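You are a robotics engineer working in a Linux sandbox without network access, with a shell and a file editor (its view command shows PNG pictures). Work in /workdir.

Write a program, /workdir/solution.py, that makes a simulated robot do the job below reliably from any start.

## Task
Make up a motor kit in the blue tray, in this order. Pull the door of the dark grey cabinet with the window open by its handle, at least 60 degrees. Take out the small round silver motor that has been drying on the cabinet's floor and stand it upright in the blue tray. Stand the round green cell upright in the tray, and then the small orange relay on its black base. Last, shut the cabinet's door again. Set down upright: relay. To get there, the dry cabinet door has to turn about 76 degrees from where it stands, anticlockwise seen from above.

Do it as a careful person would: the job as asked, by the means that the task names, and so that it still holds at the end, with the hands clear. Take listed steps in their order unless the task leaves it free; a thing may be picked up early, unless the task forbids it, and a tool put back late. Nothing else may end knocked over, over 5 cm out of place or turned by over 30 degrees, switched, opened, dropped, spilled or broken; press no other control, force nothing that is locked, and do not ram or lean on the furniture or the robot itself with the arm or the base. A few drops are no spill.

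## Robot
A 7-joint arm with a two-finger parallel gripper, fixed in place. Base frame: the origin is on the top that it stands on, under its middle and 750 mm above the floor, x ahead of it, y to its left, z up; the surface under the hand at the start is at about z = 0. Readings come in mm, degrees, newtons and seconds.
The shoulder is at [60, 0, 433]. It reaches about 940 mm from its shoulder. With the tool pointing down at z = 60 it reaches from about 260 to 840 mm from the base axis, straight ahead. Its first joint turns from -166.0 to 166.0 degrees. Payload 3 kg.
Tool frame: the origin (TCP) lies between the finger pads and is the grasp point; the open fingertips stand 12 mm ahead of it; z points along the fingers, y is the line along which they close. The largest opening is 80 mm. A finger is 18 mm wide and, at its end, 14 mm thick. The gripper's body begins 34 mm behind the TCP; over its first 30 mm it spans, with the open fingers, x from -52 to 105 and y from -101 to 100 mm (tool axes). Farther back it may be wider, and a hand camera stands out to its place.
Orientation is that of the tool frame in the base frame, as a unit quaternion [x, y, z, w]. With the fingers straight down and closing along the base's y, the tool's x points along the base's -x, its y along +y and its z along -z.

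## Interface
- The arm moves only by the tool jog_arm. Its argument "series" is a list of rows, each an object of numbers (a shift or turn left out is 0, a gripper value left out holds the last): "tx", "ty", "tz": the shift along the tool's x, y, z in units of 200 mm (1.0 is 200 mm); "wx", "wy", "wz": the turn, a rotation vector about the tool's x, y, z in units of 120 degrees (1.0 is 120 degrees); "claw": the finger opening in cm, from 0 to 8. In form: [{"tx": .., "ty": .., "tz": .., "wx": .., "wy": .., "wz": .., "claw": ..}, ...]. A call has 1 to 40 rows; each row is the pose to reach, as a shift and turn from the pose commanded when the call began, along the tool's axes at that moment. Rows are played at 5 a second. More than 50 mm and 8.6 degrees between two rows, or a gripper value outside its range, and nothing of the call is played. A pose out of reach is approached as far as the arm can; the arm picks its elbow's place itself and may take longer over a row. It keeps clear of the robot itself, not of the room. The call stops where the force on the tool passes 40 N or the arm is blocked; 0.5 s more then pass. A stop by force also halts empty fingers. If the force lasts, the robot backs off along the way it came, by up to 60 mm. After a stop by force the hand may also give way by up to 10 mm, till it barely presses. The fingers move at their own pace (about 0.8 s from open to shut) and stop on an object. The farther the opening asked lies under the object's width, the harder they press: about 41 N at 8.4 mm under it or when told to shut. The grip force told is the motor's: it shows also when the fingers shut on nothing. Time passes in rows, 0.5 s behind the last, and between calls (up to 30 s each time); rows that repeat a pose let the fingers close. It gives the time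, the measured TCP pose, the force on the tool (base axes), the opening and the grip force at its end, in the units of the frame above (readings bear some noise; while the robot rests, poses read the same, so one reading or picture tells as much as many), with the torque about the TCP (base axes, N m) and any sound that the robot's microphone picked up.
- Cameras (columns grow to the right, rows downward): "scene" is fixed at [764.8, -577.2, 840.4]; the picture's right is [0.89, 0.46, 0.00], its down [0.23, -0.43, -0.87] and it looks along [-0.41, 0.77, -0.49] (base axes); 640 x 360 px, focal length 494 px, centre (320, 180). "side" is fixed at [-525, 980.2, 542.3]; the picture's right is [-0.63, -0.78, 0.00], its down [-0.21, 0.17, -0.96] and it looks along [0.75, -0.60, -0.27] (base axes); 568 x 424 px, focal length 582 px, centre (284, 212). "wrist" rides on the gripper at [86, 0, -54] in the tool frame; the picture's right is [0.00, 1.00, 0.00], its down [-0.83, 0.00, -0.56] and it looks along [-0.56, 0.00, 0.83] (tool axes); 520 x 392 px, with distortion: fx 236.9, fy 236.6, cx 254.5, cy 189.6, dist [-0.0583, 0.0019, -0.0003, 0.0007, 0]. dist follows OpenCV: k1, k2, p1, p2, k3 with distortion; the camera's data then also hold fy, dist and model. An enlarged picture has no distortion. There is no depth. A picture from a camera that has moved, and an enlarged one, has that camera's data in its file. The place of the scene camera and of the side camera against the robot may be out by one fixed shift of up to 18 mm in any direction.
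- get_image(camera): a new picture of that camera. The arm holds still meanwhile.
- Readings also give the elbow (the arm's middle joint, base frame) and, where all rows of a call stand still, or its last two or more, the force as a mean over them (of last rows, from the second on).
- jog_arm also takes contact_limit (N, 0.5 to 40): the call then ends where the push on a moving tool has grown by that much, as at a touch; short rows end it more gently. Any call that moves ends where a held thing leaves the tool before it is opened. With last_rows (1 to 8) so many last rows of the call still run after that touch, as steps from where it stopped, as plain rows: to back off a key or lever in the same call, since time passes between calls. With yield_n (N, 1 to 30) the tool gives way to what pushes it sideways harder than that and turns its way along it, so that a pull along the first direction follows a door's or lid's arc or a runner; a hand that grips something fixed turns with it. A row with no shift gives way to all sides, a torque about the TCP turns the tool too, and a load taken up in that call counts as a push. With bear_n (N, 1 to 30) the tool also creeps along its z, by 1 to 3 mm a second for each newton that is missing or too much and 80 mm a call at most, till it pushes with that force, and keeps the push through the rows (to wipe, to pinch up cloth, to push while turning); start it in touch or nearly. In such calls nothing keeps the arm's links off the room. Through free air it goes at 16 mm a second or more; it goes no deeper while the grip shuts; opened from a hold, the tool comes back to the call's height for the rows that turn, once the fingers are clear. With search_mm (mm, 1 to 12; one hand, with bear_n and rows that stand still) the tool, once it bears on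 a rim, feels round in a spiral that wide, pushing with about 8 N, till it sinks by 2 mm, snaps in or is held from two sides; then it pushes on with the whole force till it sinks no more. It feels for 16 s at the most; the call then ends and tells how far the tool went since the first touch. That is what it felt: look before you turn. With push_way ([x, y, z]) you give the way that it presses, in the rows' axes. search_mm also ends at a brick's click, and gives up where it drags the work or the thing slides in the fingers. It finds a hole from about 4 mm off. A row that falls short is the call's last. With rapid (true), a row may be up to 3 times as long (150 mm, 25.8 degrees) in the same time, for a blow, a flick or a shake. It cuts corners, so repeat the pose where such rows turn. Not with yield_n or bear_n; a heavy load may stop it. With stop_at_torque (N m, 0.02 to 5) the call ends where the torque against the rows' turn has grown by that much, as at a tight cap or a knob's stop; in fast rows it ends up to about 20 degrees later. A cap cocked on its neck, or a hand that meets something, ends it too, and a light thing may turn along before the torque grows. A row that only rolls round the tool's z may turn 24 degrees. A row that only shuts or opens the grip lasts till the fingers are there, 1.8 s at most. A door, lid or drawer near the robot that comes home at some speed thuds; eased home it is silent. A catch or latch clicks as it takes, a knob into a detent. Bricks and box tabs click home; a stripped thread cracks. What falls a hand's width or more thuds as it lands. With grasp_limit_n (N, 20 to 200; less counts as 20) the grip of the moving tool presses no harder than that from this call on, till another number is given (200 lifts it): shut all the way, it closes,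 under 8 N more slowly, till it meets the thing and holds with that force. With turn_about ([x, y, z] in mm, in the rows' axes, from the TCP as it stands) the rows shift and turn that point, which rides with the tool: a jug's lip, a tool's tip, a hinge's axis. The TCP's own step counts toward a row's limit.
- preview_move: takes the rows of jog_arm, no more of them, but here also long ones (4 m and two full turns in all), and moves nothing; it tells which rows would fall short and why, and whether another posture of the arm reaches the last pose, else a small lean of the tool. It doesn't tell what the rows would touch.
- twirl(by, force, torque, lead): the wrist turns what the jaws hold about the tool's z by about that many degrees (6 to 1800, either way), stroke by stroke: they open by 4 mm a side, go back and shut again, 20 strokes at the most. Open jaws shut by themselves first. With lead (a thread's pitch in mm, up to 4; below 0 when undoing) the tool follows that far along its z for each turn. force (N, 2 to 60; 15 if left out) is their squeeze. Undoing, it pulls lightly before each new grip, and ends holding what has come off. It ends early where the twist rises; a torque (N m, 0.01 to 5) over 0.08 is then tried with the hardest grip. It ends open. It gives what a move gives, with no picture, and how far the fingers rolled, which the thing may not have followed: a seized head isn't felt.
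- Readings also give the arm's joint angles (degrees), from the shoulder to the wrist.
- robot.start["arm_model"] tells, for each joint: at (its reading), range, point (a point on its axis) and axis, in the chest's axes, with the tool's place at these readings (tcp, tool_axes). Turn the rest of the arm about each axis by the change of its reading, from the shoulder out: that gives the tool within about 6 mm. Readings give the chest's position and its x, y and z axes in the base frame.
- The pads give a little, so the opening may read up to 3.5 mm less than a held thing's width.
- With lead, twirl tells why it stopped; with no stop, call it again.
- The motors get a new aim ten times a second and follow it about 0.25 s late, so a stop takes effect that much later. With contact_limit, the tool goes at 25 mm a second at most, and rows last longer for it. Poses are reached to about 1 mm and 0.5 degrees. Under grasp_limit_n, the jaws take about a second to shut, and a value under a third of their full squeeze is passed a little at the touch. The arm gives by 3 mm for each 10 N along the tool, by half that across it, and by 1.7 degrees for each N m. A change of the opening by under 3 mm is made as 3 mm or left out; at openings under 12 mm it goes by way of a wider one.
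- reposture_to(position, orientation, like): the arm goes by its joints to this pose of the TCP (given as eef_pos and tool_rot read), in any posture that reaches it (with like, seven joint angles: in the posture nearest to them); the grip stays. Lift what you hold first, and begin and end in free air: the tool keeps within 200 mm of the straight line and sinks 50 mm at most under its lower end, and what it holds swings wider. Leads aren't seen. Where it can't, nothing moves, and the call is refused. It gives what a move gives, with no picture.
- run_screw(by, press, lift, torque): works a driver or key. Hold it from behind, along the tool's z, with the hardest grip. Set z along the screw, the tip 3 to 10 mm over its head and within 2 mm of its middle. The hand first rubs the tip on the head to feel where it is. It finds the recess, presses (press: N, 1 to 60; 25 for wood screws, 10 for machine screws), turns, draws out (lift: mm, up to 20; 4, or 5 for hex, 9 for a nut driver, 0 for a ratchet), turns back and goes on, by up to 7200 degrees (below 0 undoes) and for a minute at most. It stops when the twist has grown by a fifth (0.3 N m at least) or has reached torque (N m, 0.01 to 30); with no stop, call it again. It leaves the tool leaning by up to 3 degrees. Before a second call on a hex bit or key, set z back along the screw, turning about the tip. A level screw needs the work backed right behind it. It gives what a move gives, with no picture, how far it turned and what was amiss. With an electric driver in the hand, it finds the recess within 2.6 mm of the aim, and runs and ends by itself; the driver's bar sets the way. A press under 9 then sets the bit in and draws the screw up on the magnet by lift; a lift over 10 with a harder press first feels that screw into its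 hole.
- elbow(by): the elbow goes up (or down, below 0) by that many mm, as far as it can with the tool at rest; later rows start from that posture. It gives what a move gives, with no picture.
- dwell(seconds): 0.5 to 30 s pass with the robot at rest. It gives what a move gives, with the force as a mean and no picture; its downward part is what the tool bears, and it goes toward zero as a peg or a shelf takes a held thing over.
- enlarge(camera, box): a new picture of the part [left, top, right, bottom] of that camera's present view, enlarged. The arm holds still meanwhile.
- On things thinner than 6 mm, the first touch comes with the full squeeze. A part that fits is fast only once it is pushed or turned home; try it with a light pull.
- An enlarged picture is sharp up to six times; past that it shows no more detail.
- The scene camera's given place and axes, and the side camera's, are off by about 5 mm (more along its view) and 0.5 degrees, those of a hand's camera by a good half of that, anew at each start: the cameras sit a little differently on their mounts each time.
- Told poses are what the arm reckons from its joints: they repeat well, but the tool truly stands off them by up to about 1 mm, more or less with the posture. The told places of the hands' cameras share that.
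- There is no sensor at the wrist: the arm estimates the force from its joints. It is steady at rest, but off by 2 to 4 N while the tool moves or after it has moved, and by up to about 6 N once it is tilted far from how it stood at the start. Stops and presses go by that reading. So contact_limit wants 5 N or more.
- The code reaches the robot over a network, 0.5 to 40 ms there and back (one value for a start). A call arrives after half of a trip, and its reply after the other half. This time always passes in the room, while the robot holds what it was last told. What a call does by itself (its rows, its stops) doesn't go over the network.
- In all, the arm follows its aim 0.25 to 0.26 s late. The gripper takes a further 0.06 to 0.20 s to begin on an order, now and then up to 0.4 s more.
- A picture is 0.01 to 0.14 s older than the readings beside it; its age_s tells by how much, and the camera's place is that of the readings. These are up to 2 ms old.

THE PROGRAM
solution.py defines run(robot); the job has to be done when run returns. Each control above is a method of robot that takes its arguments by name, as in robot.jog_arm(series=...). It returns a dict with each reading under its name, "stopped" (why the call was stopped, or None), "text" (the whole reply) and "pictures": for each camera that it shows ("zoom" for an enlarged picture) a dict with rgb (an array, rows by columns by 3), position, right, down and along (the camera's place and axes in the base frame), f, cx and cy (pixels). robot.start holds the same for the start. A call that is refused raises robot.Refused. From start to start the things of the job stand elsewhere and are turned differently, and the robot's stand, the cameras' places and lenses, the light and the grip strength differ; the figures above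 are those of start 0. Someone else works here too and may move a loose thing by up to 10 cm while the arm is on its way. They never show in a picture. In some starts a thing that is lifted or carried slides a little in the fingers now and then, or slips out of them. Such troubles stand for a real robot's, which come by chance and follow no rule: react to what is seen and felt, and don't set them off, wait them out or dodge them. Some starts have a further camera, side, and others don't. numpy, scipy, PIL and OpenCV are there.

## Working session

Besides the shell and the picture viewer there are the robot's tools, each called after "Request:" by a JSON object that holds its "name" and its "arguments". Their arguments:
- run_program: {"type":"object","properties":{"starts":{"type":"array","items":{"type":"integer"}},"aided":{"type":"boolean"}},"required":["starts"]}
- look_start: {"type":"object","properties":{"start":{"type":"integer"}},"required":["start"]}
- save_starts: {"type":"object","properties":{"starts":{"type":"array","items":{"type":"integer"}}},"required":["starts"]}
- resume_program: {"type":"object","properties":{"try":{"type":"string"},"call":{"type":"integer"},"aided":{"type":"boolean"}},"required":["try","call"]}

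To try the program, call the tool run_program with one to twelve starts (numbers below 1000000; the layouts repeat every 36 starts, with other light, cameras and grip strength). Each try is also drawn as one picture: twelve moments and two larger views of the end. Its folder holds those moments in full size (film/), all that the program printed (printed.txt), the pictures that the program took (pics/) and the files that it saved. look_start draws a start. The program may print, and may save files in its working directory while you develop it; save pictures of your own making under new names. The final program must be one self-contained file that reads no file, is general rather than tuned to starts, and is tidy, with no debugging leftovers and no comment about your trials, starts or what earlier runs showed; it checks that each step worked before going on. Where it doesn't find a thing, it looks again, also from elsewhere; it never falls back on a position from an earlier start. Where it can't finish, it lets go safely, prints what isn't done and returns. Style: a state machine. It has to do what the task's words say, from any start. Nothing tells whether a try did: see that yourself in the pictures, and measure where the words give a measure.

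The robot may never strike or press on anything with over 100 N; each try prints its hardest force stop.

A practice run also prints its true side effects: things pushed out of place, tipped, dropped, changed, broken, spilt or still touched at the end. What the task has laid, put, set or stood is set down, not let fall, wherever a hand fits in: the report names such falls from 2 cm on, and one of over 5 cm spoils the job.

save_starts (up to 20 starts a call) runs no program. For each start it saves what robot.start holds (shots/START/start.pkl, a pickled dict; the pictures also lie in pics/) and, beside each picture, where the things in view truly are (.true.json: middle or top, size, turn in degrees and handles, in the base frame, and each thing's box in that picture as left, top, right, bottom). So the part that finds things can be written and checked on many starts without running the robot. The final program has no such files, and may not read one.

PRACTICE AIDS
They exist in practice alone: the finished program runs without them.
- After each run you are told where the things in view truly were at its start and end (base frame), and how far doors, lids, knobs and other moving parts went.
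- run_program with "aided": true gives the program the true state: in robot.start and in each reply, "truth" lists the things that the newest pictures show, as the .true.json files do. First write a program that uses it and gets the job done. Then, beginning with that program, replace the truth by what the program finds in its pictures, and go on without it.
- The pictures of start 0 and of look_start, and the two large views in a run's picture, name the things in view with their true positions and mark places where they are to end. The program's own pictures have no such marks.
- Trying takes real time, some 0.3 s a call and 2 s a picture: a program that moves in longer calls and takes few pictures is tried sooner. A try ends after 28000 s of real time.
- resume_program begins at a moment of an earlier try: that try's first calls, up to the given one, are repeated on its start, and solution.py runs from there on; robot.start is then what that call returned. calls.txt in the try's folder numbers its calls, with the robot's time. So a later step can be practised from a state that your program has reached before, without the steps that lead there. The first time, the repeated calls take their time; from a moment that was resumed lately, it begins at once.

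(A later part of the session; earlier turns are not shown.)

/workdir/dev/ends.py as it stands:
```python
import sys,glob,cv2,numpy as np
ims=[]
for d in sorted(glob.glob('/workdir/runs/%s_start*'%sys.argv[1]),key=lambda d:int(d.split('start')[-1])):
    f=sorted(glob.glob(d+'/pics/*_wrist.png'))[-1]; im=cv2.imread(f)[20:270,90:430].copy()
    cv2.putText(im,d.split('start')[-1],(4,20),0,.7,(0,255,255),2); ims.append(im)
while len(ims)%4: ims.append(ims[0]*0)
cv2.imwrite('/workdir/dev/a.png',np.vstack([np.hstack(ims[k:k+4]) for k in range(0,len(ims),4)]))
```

View /workdir/dev/a.png

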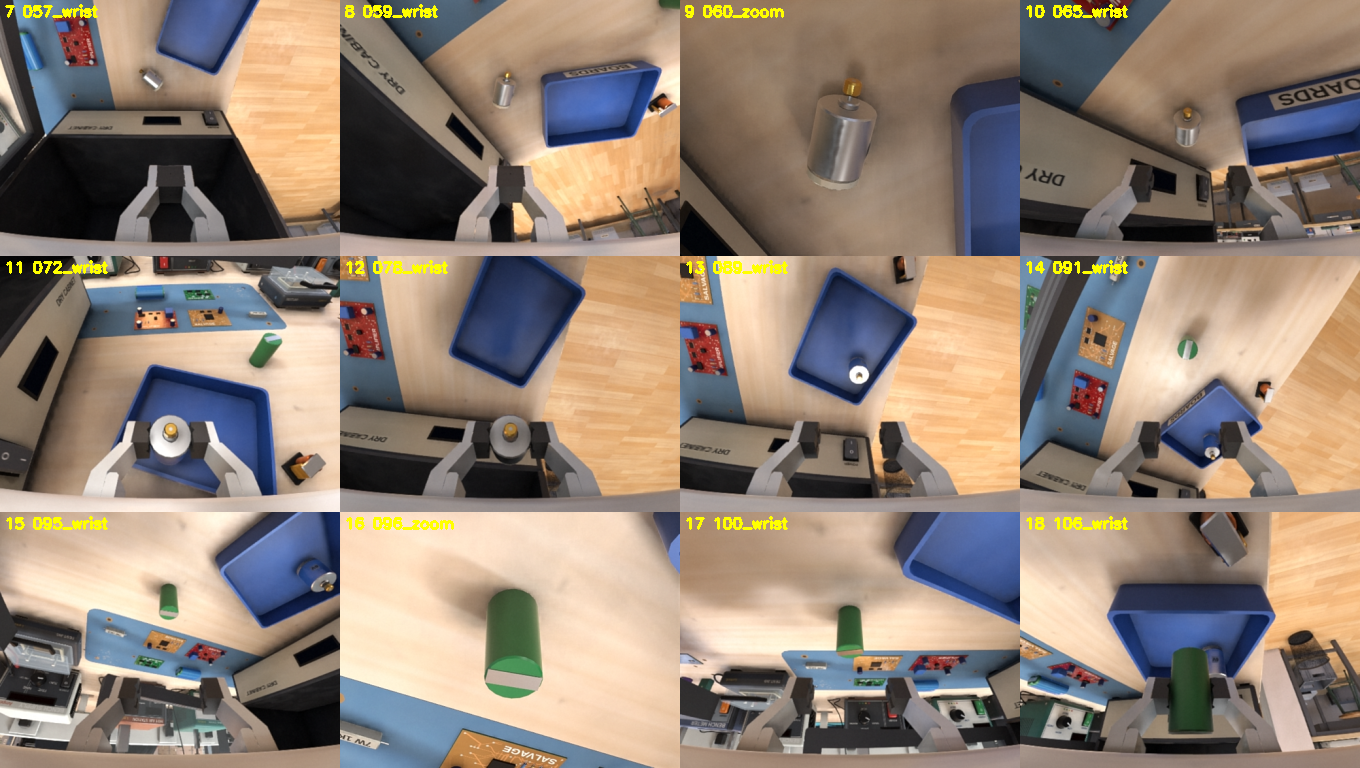

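```bash
cd /workdir && cmp solution.py old/solution_030.py && echo same && wc -l src/*.py && cat src/60_job.py
```

```text
same
   17 src/00_head.py
  147 src/10_arm.py
  236 src/20_world.py
  269 src/30_plan.py
  273 src/35_moves.py
  119 src/40_robot.py
  311 src/50_vision.py
  559 src/60_job.py
 1931 total
# --------------------------------------------------------------------------
# The job
# --------------------------------------------------------------------------

class State(Enum):
    CHOOSE = auto()
    FIND_CABINET = auto()
    SURVEY = auto()
    FIND_DOOR = auto()
    OPEN_DOOR = auto()
    LOCATE = auto()
    FIND_JIG = auto()
    ROLL = auto()
    PICK = auto()
    CARRY = auto()
    SET_DOWN = auto()
    CHECK_KIT = auto()
    SHUT_DOOR = auto()
    RECOVER = auto()
    GIVE_UP = auto()
    END = auto()


# Scores of a fit that is worth a closer look, that bears out what was expected, and that holds by itself.
HINT, FOUND, CERTAIN = 0.23, 0.3, 0.45
# The cell needs more than the others, as a green circuit board comes close to it.
PART_IS_CERTAIN = {MOTOR: CERTAIN, CELL: 0.52, RELAY: CERTAIN}
# Door angles to work at, and those that make way for a part that is under the door.
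OPEN_ANGLES, NARROW_ANGLES = (76, 84, 68, 88, 64), (50, 35, 20)
SHUT_ANGLE = 2.0
CLOSE = (220, 270, 330)
# Bench places to look at, in the cabinet's frame, and from how far.
VANTAGES = (((-270, 150, 0), 450), ((-140, 240, 0), 300), ((-400, 240, 0), 300), ((-380, 10, 0), 300),
            ((-140, 40, 0), 300), ((-600, 100, 0), 350))
LOW_CARRY = 230.0
MOST_SETBACKS = 10


class Job:
    """Each state has a method of its name that does one step and returns the next state."""

    def __init__(self, robot):
        self.robot = robot
        self.arm = Arm(robot)
        self.room = Room()
        self.correction = None
        self.door_is_known = self.door_was_opened = False
        self.door_goal = None
        self.part = None
        self.hold = self.berths = self.placing = None
        self.tray_is_checked = self.jig_is_checked = False
        self.whereabouts = {}
        self.failed_grasps = []
        self.touched, self.set_in_tray, self.done, self.abandoned = set(), set(), set(), set()
        self.setbacks = Counter()

    def run(self):
        state = State.CHOOSE
        while state is not State.END:
            try:
                state = getattr(self, state.name.lower())()
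            except (Setback, self.robot.Refused) as setback:
                print(f"{state.name.lower().replace('_', ' ')}: {setback}")
                state = self.after_setback(state)
        self.report()

    def after_setback(self, state):
        self.setbacks[self.part] += 1
        if state is State.GIVE_UP:
            return State.END
        if self.setbacks[None] > MOST_SETBACKS:
            return State.GIVE_UP
        return State.CHOOSE if state is State.RECOVER else State.RECOVER

    def report(self):
        undone = [f"the {part.name} does not stand in the tray" for part in KIT if part not in self.done]
        if not self.door_was_opened:
            undone.insert(0, "the door was not opened")
        elif not self.door_is_known or self.room.door_angle > SHUT_ANGLE:
            undone.append("the door is not shut")
        print("Not done: " + "; ".join(undone) + "." if undone else "The kit stands in the tray and the door is shut.")

    def next_part(self):
        """The first part that is still to do; but one that has gone astray is looked for before all."""
        waiting = [part for part in KIT if part not in self.done | self.abandoned]
        astray = [part for part in waiting if part in self.touched and part not in self.room.parts]
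        return next(iter(astray + waiting), None)

    @property
    def door_is_open(self):
        return bool(self.door_goal) and abs(self.room.door_angle - self.door_goal) <= 3

    # ---- states ----

    def choose(self):
        """Goes on with the first thing that is still to do."""
        room = self.room
        if self.hold:
            return State.CARRY
        self.abandoned |= {part for part in KIT if self.setbacks[part] > MOST_SETBACKS}
        self.part = None
        if not room.cabinet:
            return State.FIND_CABINET
        if not self.door_is_known:
            return State.FIND_DOOR
        if not room.tray:
            return State.SURVEY
        part = self.next_part()
        if not part:
            return State.SHUT_DOOR if room.door_angle > SHUT_ANGLE else State.END
        needs_second_look = part in self.set_in_tray and part not in room.parts
        if not (self.door_is_open or needs_second_look):
            return State.OPEN_DOOR
        self.part = part
        return State.LOCATE

    def find_cabinet(self):
        """First roughly, from the fixed cameras and from high up, then closely by its front panel."""
        pictures = [Picture(data, FREE_ROWS if camera == "wrist" else None)
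                    for camera, data in self.robot.start["pictures"].items()]
        bearing = heading(locate_cabinet(pictures).frame.to_base(CABINET.middle))
        for turn in (0, 45, -45, 90, -90, 135, -135):
            target = spin(np.clip(wrap(bearing + turn), -150, 150)) @ [620, 0, 100]
            overview = self.view(target, heading(target) + np.array([0, 20, -20]), (35, 25, 45), (620, 680))
            pictures.append(overview)
            rough = locate_cabinet(pictures)
            if rough.frame and match([overview], CABINET, [rough.frame], 30, 6)[0].score > FOUND:
                break
        else:
            raise Setback("the cabinet is not in sight")
        self.room.cabinet = rough.frame
        try:
            yaws = rough.frame.yaw + np.array([0, 15, -15, 30, -30])
            front = self.view(rough.frame.to_base((0, 185, 80)), yaws, (55, 45, 35), (350, 400, 300))
        finally:
            self.room.cabinet = None
        seen = measure_cabinet(front, rough.frame)
        if seen.score < FOUND:
            raise Setback("the cabinet's panel is not where it seemed to be")
        self.room.cabinet = seen.frame
        return State.CHOOSE

    def find_door(self):
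        """Measures the door's angle from above."""
        room, cabinet = self.room, self.room.cabinet
        yaws = cabinet.yaw + np.array([0, -30, 30, -60, 60])
        picture = self.view(cabinet.to_base((-120, 180, 300)), yaws, (30, 20), (330, 380))
        angle, lead = measure_door(picture, room, np.arange(0, 93, 0.75))
        room.door_angle = angle if angle > SHUT_ANGLE else 0.0
        if lead < 0.07:
            raise Setback("the door does not show clearly")
        self.door_is_known = True
        return State.CHOOSE

    def survey(self):
        """Finds the tray, and the parts that stand on the bench."""
        room = self.room
        for picture, target in self.vantages():
            tray = find_tray([picture], room, target, 500)
            if tray.score > CERTAIN and not room.tray:
                room.tray = tray.frame
            for part in {CELL, RELAY} - set(room.parts):
                seen = best(find_part([picture], room, part, target, 400, False))
                if seen.score > PART_IS_CERTAIN[part]:
                    self.note(part, seen.frame)
            if room.tray and CELL in room.parts and RELAY in room.parts:
                break
        if not room.tray:
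            raise Setback("the tray is not in sight")
        return State.CHOOSE

    def open_door(self):
        waiting = [part for part in KIT if part in self.room.parts and part not in self.done]
        self.door_goal = self.door_goal or self.best_door_angle(waiting, OPEN_ANGLES)
        self.swing_door(self.door_goal)
        self.door_was_opened = self.door_is_known = True
        return State.CHOOSE

    def locate(self):
        """Looks for the part where it was last, then all over the bench."""
        room, part = self.room, self.part
        room.parts.pop(part, None)
        checked = []
        for picture, target, radius in self.searches(part):
            for seen in find_part([picture], room, part, target, radius, part in self.touched)[:3]:
                middle = seen.frame.to_base(part.middle)
                if seen.score < (CERTAIN if any(np.linalg.norm(middle - other) < 25 for other in checked) else HINT):
                    continue
                checked.append(middle)
                if not self.confirm(part, seen, picture):
                    continue
                if part in self.set_in_tray and room.stands_in_tray(part):
                    self.done.add(part)
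                return State.PICK if part is self.next_part() and self.door_is_open else State.CHOOSE
        self.touched.add(part)
        self.setbacks[part] += 3
        raise Setback(f"the {part.name} is not in sight")

    def find_jig(self):
        """Measures the test jig, as the cabinet gives its place too roughly for a grasp close beside it."""
        room = self.room
        self.jig_is_checked = True
        seen = measure_jig(self.view_close(room.jig.to_base((0, 40, 50)), pitches=(10, 25, 40)), room.jig)
        if seen.score > FOUND:
            room.jig_place = room.cabinet.to_local(seen.frame.origin)
        return State.PICK

    def pick(self):
        arm, room, part = self.arm, self.room, self.part
        if not self.jig_is_checked and distance_to(JIG.boxes(room.jig), [room.middle_of(part)])[0] < 65:
            return State.FIND_JIG
        _, self.berths, ranked = self.plan_transfer(room, part)
        if not ranked:
            narrow = () if room.in_cabinet(room.middle_of(part)) else NARROW_ANGLES
            self.door_goal = self.best_door_angle([part], OPEN_ANGLES + narrow)
            return State.ROLL if self.door_is_open else State.OPEN_DOOR
        hold, play = ranked[0].choice
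        arm.open(hold.width + play)
        option = self.begin(self.by_carry(ranked))
        grasp, lifted, away = self.aimed(option.poses[3::3])
        self.failed_grasps.append(grasp)
        arm.move(grasp, contact_limit=12)
        arm.grip(hold.width)
        self.failed_grasps.pop()
        self.hold, self.tray_is_checked = hold, False
        del room.parts[part]
        arm.move(lifted, away, step=8)
        return State.CARRY

    def roll(self):
        """Rolls a part that lies too close to a wall to be taken, with a light press on its top."""
        arm, room, part = self.arm, self.room, self.part
        ranked = [] if room.parts[part].on_end else arm.rank(*strokes(room, part))
        self.setbacks[part] += 1 if ranked else 3
        if not ranked:
            raise Setback(f"the {part.name} is out of reach")
        arm.open(0)
        (touch, axes), *stroke = self.aimed(self.begin(ranked).poses[3::3])
        arm.move((touch + 6 * UP, axes), contact_limit=12)
        if not arm.feel_down(touch - 6 * UP):
            raise Setback(f"the fingers did not meet the {part.name}")
        press = arm.place - touch - 1.5 * UP
        arm.move(*((place + press, axes) for place in (touch, *(place for place, _ in stroke))), step=6)
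        return State.CHOOSE

    def carry(self):
        """Takes the part to just over its place, and sees that the tray is still there."""
        arm, room, hold = self.arm, self.room, self.hold
        ranked = arm.rank(*carries(room, hold, arm.pose, self.berths), onward=True)
        if ranked:
            self.placing = ranked[0]
            arm.move(*self.placing.poses[:-7])
        else:
            self.placing = self.begin(arm.rank(*placings(room, hold, self.berths)))
        if room.in_tray(self.placing.choice.origin) and not self.tray_is_checked:
            self.tray_is_checked = True
            if match([self.picture()], TRAY, [room.tray], 4, 1.5)[0].score < FOUND:
                self.look_at_tray()
                self.berths = tray_berths(room, hold.part)
                return State.CARRY
        return State.SET_DOWN

    def set_down(self):
        """Lowers the part till it is borne. A touch that comes very early counts only if it came just as early
        at another berth, which shows that the part has slid down in the fingers."""
        arm, room, hold = self.arm, self.room, self.hold
        berth, (place, _), away = self.placing.choice, self.placing.poses[-4], self.placing.poses[-1]
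        arm.feel_down(place - 8 * UP)
        early = arm.place[2] - place[2]
        if early > 21 and abs(early - hold.slid) > 4:
            hold.slid = min(early, hold.longest_slide)
            arm.move((place + (HOVER + hold.slid) * UP, arm.axes))
            self.berths = [other for other in self.berths if np.linalg.norm(other[0].origin - berth.origin) > 35]
            raise Setback(f"the {hold.part.name} touched down {early:.0f} mm early")
        self.hold = None
        self.note(hold.part, berth)
        arm.open(hold.width + RELEASE_PLAY)
        arm.move(away)
        if self.door_goal in NARROW_ANGLES and berth.upright:
            self.door_goal = None
        if not room.in_tray(berth.origin):
            self.setbacks[hold.part] += 1
            return State.CHOOSE
        self.set_in_tray.add(hold.part)
        return State.CHECK_KIT

    def check_kit(self):
        """Sees that each part that was set in the tray stands there."""
        room, picture = self.room, self.look_at_tray()
        self.done.clear()
        for part in self.set_in_tray & set(room.parts):
            seen = best(find_part([picture], room, part, room.middle_of(part), 10, True))
            if seen.score > FOUND:
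                self.note(part, part is CELL and cell_by_its_tab(picture, room, seen.frame) or seen.frame)
            else:
                del room.parts[part]
            if room.stands_in_tray(part):
                self.done.add(part)
        return State.CHOOSE

    def shut_door(self):
        self.swing_door(0.0)
        self.find_door()
        if self.room.door_angle:
            raise Setback("the door has not stayed shut")
        return State.CHECK_KIT

    def recover(self):
        """Frees the hand, unless it still has a good hold of a part, and backs away.
        A part that was lost may have knocked others over in the tray."""
        was_loaded = bool(self.hold)
        if not (self.hold and self.arm.held_width) or self.setbacks[self.part] > MOST_SETBACKS:
            self.let_go()
        elif self.hold.can_stand and self.setbacks[self.part] % 3 == 0:
            self.berths = bench_berths(self.room, self.part)
        self.back_off()
        return State.CHECK_KIT if was_loaded and not self.hold and self.set_in_tray else State.CHOOSE

    def give_up(self):
        self.let_go()
        self.back_off()
        return State.END

    # ---- the hand ----

    def let_go(self):
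        """Opens the jaws; a part that is still in them is first lowered till it stands."""
        arm, hold, self.hold = self.arm, self.hold, None
        arm.held_width = None
        if hold:
            floor = self.room.floor_under(arm.place)
            self.whereabouts[hold.part] = floor + 15 * UP
            if arm.opening > 3:
                arm.feel_down(floor + LOWEST_TCP * UP)
        if 3 < arm.opening < 31:
            arm.open(arm.opening + RELEASE_PLAY)

    def aimed(self, poses):
        """The poses, shifted to where the part shows from close by. From here on it counts as touched."""
        room, part = self.room, self.part
        seen = fit_part([self.picture()], room, part, room.parts[part])
        shift = seen.frame.to_base(part.middle) - room.middle_of(part)
        if seen.score < HINT or np.linalg.norm(shift) > 9:
            raise Setback(f"the {part.name} is no longer where it was")
        self.touched.add(part)
        self.set_in_tray.discard(part)
        return [(place + shift, axes) for place, axes in poses]

    def back_off(self):
        boxes = self.room.boxes(without=self.part) + BENCH_TOP
        setting = Setting(boxes, self.arm.opening, self.hold and self.hold.spheres())
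        ranked = self.arm.rank(*retreats(self.arm.pose, setting), onward=True)
        if ranked:
            self.arm.trace(ranked[0].poses, contact_limit=15)

    def begin(self, ranked):
        """Travels to the first of the ranked Options that it can. A load stays over the bench, and low, if it can."""
        free = Setting(self.room.boxes(), self.arm.opening, self.hold and self.hold.spheres(sag=16))
        if not self.hold or not ranked:
            return self.arm.begin(ranked, free)
        margins = self.room.to_edge([self.arm.place, ranked[0].poses[0][0]])
        fenced = replace(free, fences=[self.room.beyond_edge(min(EDGE_MARGIN, *margins) - 8)])
        return self.arm.begin(ranked, replace(fenced, ceiling=LOW_CARRY), fenced, free)

    # ---- looking ----

    def picture(self):
        data = self.robot.get_image(camera="wrist")["pictures"]["wrist"]
        if self.correction is None:
            self.correction = camera_correction(Picture(data), self.arm.opening)
        return Picture(data, FREE_ROWS, self.correction)

    def view(self, target, yaws, pitches, distances):
        setting = Setting(self.room.boxes() + BENCH_CLUTTER, self.arm.opening, self.hold and self.hold.spheres(sag=16))
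        self.begin(self.arm.rank(*views(self.room, target, yaws, pitches, distances, setting)))
        return self.picture()

    def view_close(self, target, yaw=None, pitches=(25, 10, 40, 55), distances=CLOSE):
        """A look at a place from near by, best along `yaw`, which else is away from the robot."""
        if self.room.in_cabinet(target):
            return self.view(target, self.room.cabinet.yaw + np.array([0, -15, 15, -30]), (50, 60, 70), (220, 270))
        if yaw is None:
            yaws = heading(target) + np.array([0, 30, -30, 60, -60, 90, -90, 120, -120, 150, -150])
        else:
            yaws = yaw + np.array([0, 180, 25, -25, 155, -155, 50, -50])
        return self.view(target, yaws, pitches, distances)

    def enlarged(self, picture, target):
        """The surroundings of a point in the present view, enlarged."""
        half = np.array([80, 60]) * picture.focal / np.linalg.norm(target - picture.eye)
        middle = np.clip(picture.pixels(target)[0], half, np.array(picture.rgb.shape[1::-1]) - half)
        reply = self.robot.enlarge(camera="wrist", box=[int(edge) for edge in (*(middle - half), *(middle + half))])
        return Picture(reply["pictures"]["zoom"], correction=self.correction)

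    def vantages(self):
        """Pictures of the bench from one place after another, each with the point that it looks at."""
        cabinet = self.room.cabinet
        yaws = cabinet.yaw + np.array([90, -90, 70, -70, 45, -45, 0])
        for point, distance in VANTAGES:
            target = cabinet.to_base(point)
            with suppress(NoRoom):
                yield self.view(target, yaws, (5, 20, 35), (distance, distance - 40, distance + 60)), target

    def searches(self, part):
        """Pictures to look for a part in, each with the middle and the radius of the search."""
        shelf = self.room.cabinet.to_base((70, 190, CABINET_FLOOR + 20))
        target = self.whereabouts.get(part, shelf if part is MOTOR else None)
        if target is not None:
            with suppress(NoRoom):
                picture = self.view_close(target, distances=(320, 280, 240) if part in self.touched else CLOSE)
                yield picture, target, 200
                if not self.room.in_cabinet(target):
                    yield self.view_close(target, heading(picture.axes[:, 0]), (40, 25, 10)), target, 170
        for picture, target in self.vantages():
            yield picture, target, 350
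        if part is MOTOR:
            yield self.view_close(shelf), shelf, 250

    def confirm(self, part, seen, picture):
        """Notes where the part is, if it shows plainly or an enlarged look from another side bears it out.
        In the cabinet, where nothing else is like the motor, a fainter fit will do for that."""
        middle = seen.frame.to_base(part.middle)
        if seen.score < PART_IS_CERTAIN[part] or not seen.frame.upright or np.linalg.norm(middle - picture.eye) > 340:
            yaw = heading(picture.axes[:, 0]) if seen.frame.upright else seen.frame.yaw
            try:
                picture = self.enlarged(self.view_close(middle, yaw, (40, 25, 10)), middle)
            except NoRoom:
                return False
            seen = best(find_part([picture], self.room, part, middle, 10, part in self.touched))
        if seen.score < (FOUND if part is MOTOR and self.room.in_cabinet(middle) else PART_IS_CERTAIN[part]):
            return False
        self.note(part, seen.frame)
        if part is CELL and part in self.touched:
            self.note(part, self.tab_on_top(seen.frame, picture))
        return True

    def tab_on_top(self, frame, picture):
        """The cell's frame the right way round, for which its ends are looked at if need be."""
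        found = cell_by_its_tab(picture, self.room, frame)
        for end in (frame, CELL.end_for_end(frame)):
            top = end.to_base(CELL.size[2] * UP)
            if not found:
                with suppress(NoRoom):
                    picture = self.view(top, end.yaw + np.array([180, 160, 200, 140, 220]), (45, 35, 55), CLOSE)
                    found = cell_by_its_tab(self.enlarged(picture, top), self.room, frame)
        return found or frame

    def note(self, part, frame):
        self.room.parts[part] = frame
        self.whereabouts[part] = self.room.middle_of(part)

    def look_at_tray(self):
        """Finds the tray anew, looking further afield if need be, and returns a picture of it."""
        room = self.room
        picture = self.view_close(room.tray.to_base(15 * UP), pitches=(15, 30, 45))
        seen = find_tray([picture], room, room.tray.origin, 150)
        further = self.vantages()
        while seen.score < CERTAIN:
            picture, target = next(further, (None, None))
            if picture is None:
                raise Setback("the tray is not in sight")
            seen = find_tray([picture], room, target, 500)
        room.move_tray(seen.frame)
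        return picture

    # ---- planning ----

    def plan_transfer(self, room, part):
        """The cost, the berths and the ranked picks for the hold that suits both picking and placing.
        A part that can't go straight into the tray is first stood on the bench or, failing that,
        laid where it is easier to take."""
        holds = upright_holds(part) if room.parts[part].upright else lying_holds(room, part)
        standable = [hold for hold in holds if hold.can_stand]
        for detour, (usable, berths_for) in enumerate(((standable, tray_berths), (standable, bench_berths),
                                                       (holds, partial(lying_berths, rank=self.arm.rank)))):
            if usable and (detour < 2 or not room.parts[part].upright):
                berths = berths_for(room, part)
                cost, ranked = self.best_picks(room, usable, berths)
                if ranked:
                    return cost + 40 * detour, berths, ranked
        return 200, None, []

    def best_picks(self, room, holds, berths):
        lowest, chosen = np.inf, []
        for hold in holds:
            if hold.cost + 4 > lowest:
                break
            ways = placings(room, hold, berths)
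            if not shortlist(*ways):
                continue
            for options, settings in picks(room, hold, self.failed_grasps):
                ranked = self.arm.rank([option for option in options if option.cost + 4 < lowest], settings)
                if ranked and ranked[0].cost + 2 < lowest:
                    placing = self.arm.planner.rank(*ways, ranked[0].posture)
                    if not placing:
                        break
                    if ranked[0].cost + placing[0].cost < lowest:
                        lowest, chosen = ranked[0].cost + placing[0].cost, ranked
        return lowest, chosen

    def by_carry(self, ranked):
        """The best few of the ranked picks, reordered by how well the part can be carried on from them."""
        def cost(pick):
            ways = carries(self.room, pick.choice[0], pick.poses[-1], self.berths)
            onward = self.arm.planner.rank(*ways, pick.last_posture, onward=True)
            return pick.cost + (onward[0].cost if onward else 45)

        return sorted(distinct(ranked, 6), key=cost)

    def best_door_angle(self, parts, angles):
        """The angle that leaves the arm the most room to transfer the parts."""
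        costs = {self.door_goal: 190} if self.door_goal else {}
        for angle in (angle for angle in angles if angle not in costs):
            room = replace(self.room, door_angle=angle, parts=dict(self.room.parts))
            each = [0]
            for part in parts:
                each.append(self.plan_transfer(room, part)[0])
                del room.parts[part]
            swing = self.arm.rank(*swings(self.room, angle))
            costs[angle] = sum(each) + (swing[0].cost if swing else 1e3) + abs(angle - OPEN_ANGLES[0]) / 3
            if swing and max(each) < (150 if self.door_goal else 18):
                break
        return min(costs, key=costs.get)

    # ---- the door ----

    def swing_door(self, goal):
        """Takes the handle and leads the door round its hinge, giving way to what pushes across the arc.
        A door to be shut is eased home till its catch has clicked and it bears on its frame."""
        arm, room = self.arm, self.room
        arm.open(HANDLE_OPENING)
        option = self.begin(arm.rank(*swings(room, goal)))
        self.door_is_known = False
        arm.move(option.poses[2], contact_limit=12)
        free = arm.force
        arm.grip(HANDLE_WIDTH)
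        end = goal or min(2.5, room.door_angle)
        stages = np.array_split(np.linspace(room.door_angle, end, 43)[1:], 7)
        if not goal:
            stages += [[angle, angle] for angle in np.arange(end - 0.3, -2.5, -0.3)]
        aim, give, clicked = option.poses[2], np.zeros(3), False
        for angles in stages:
            inward, force = room.door.axes[:, 0], arm.force - free
            clicked |= arm.clicked
            if not goal and room.door_angle < 1.5 and -force @ inward > (8 if clicked else 28):
                break
            give += 0.1 * (force - (force @ inward) * inward)
            poses = [handle_pose(room.cabinet.turned(angle).shifted(give), *option.choice) for angle in angles]
            if not arm.follow(poses, origin=aim):
                room.door_angle = wrap(heading(room.cabinet.to_local(arm.place - give)) - heading(HANDLE))
                raise Setback(f"the door is held up ({arm.stopped})")
            aim, room.door_angle = poses[-1], angles[-1]
        room.door_angle = goal
        arm.open(HANDLE_OPENING)
        arm.move((option.poses[-1][0] + give, option.poses[-1][1]))


def run(robot):
    Job(robot).run()
```

```bash
cd /workdir && python dev/ends.py 031 && cat dev/hover.py
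```

```text
# hover pictures (part in hand over the tray) of clean runs, found by the call pattern
import glob,json,os,numpy as np
def hovers(runs):
    out=[]
    for d in runs:
        C=[l.split() for l in open(d+'/calls.txt')]; C=[(int(c[0]),float(c[1]),c[3]) for c in C]
        P=sorted(f for f in glob.glob(d+'/pics/*_wrist.png') if not f.endswith('000_wrist.png')); G=[i for i,c in enumerate(C) if c[2]=='get_image']
        if len(P)!=len(G): print('mismatch',d); continue
        for k in range(1,len(G)):
            seq=[c[2][0] for c in C[G[k-1]+1:G[k]]]; s=''.join(seq)
            if s.startswith('jjj') and (s=='jjjj' or s=='jjjjj' or set(s[3:])=={'r'}) and 1.0<C[G[k-1]+2][1]-C[G[k-1]+1][1]<1.9 and C[G[k-1]+3][1]-C[G[k-1]+2][1]>1.7 and G[k]+1<len(C):
                out.append((d,P[k],C[G[k]+1][2][0],s))
    return out
RUNS=sorted(d for p in ('021','022','024','025','030','031') for d in glob.glob('/workdir/runs/%s_*'%p))
if __name__=='__main__':
    H=hovers(RUNS); print(len(RUNS),len(H)); print([(d.split('/')[-1],os.path.basename(p)[:3],s) for d,p,n,s in H if n=='r'])
```

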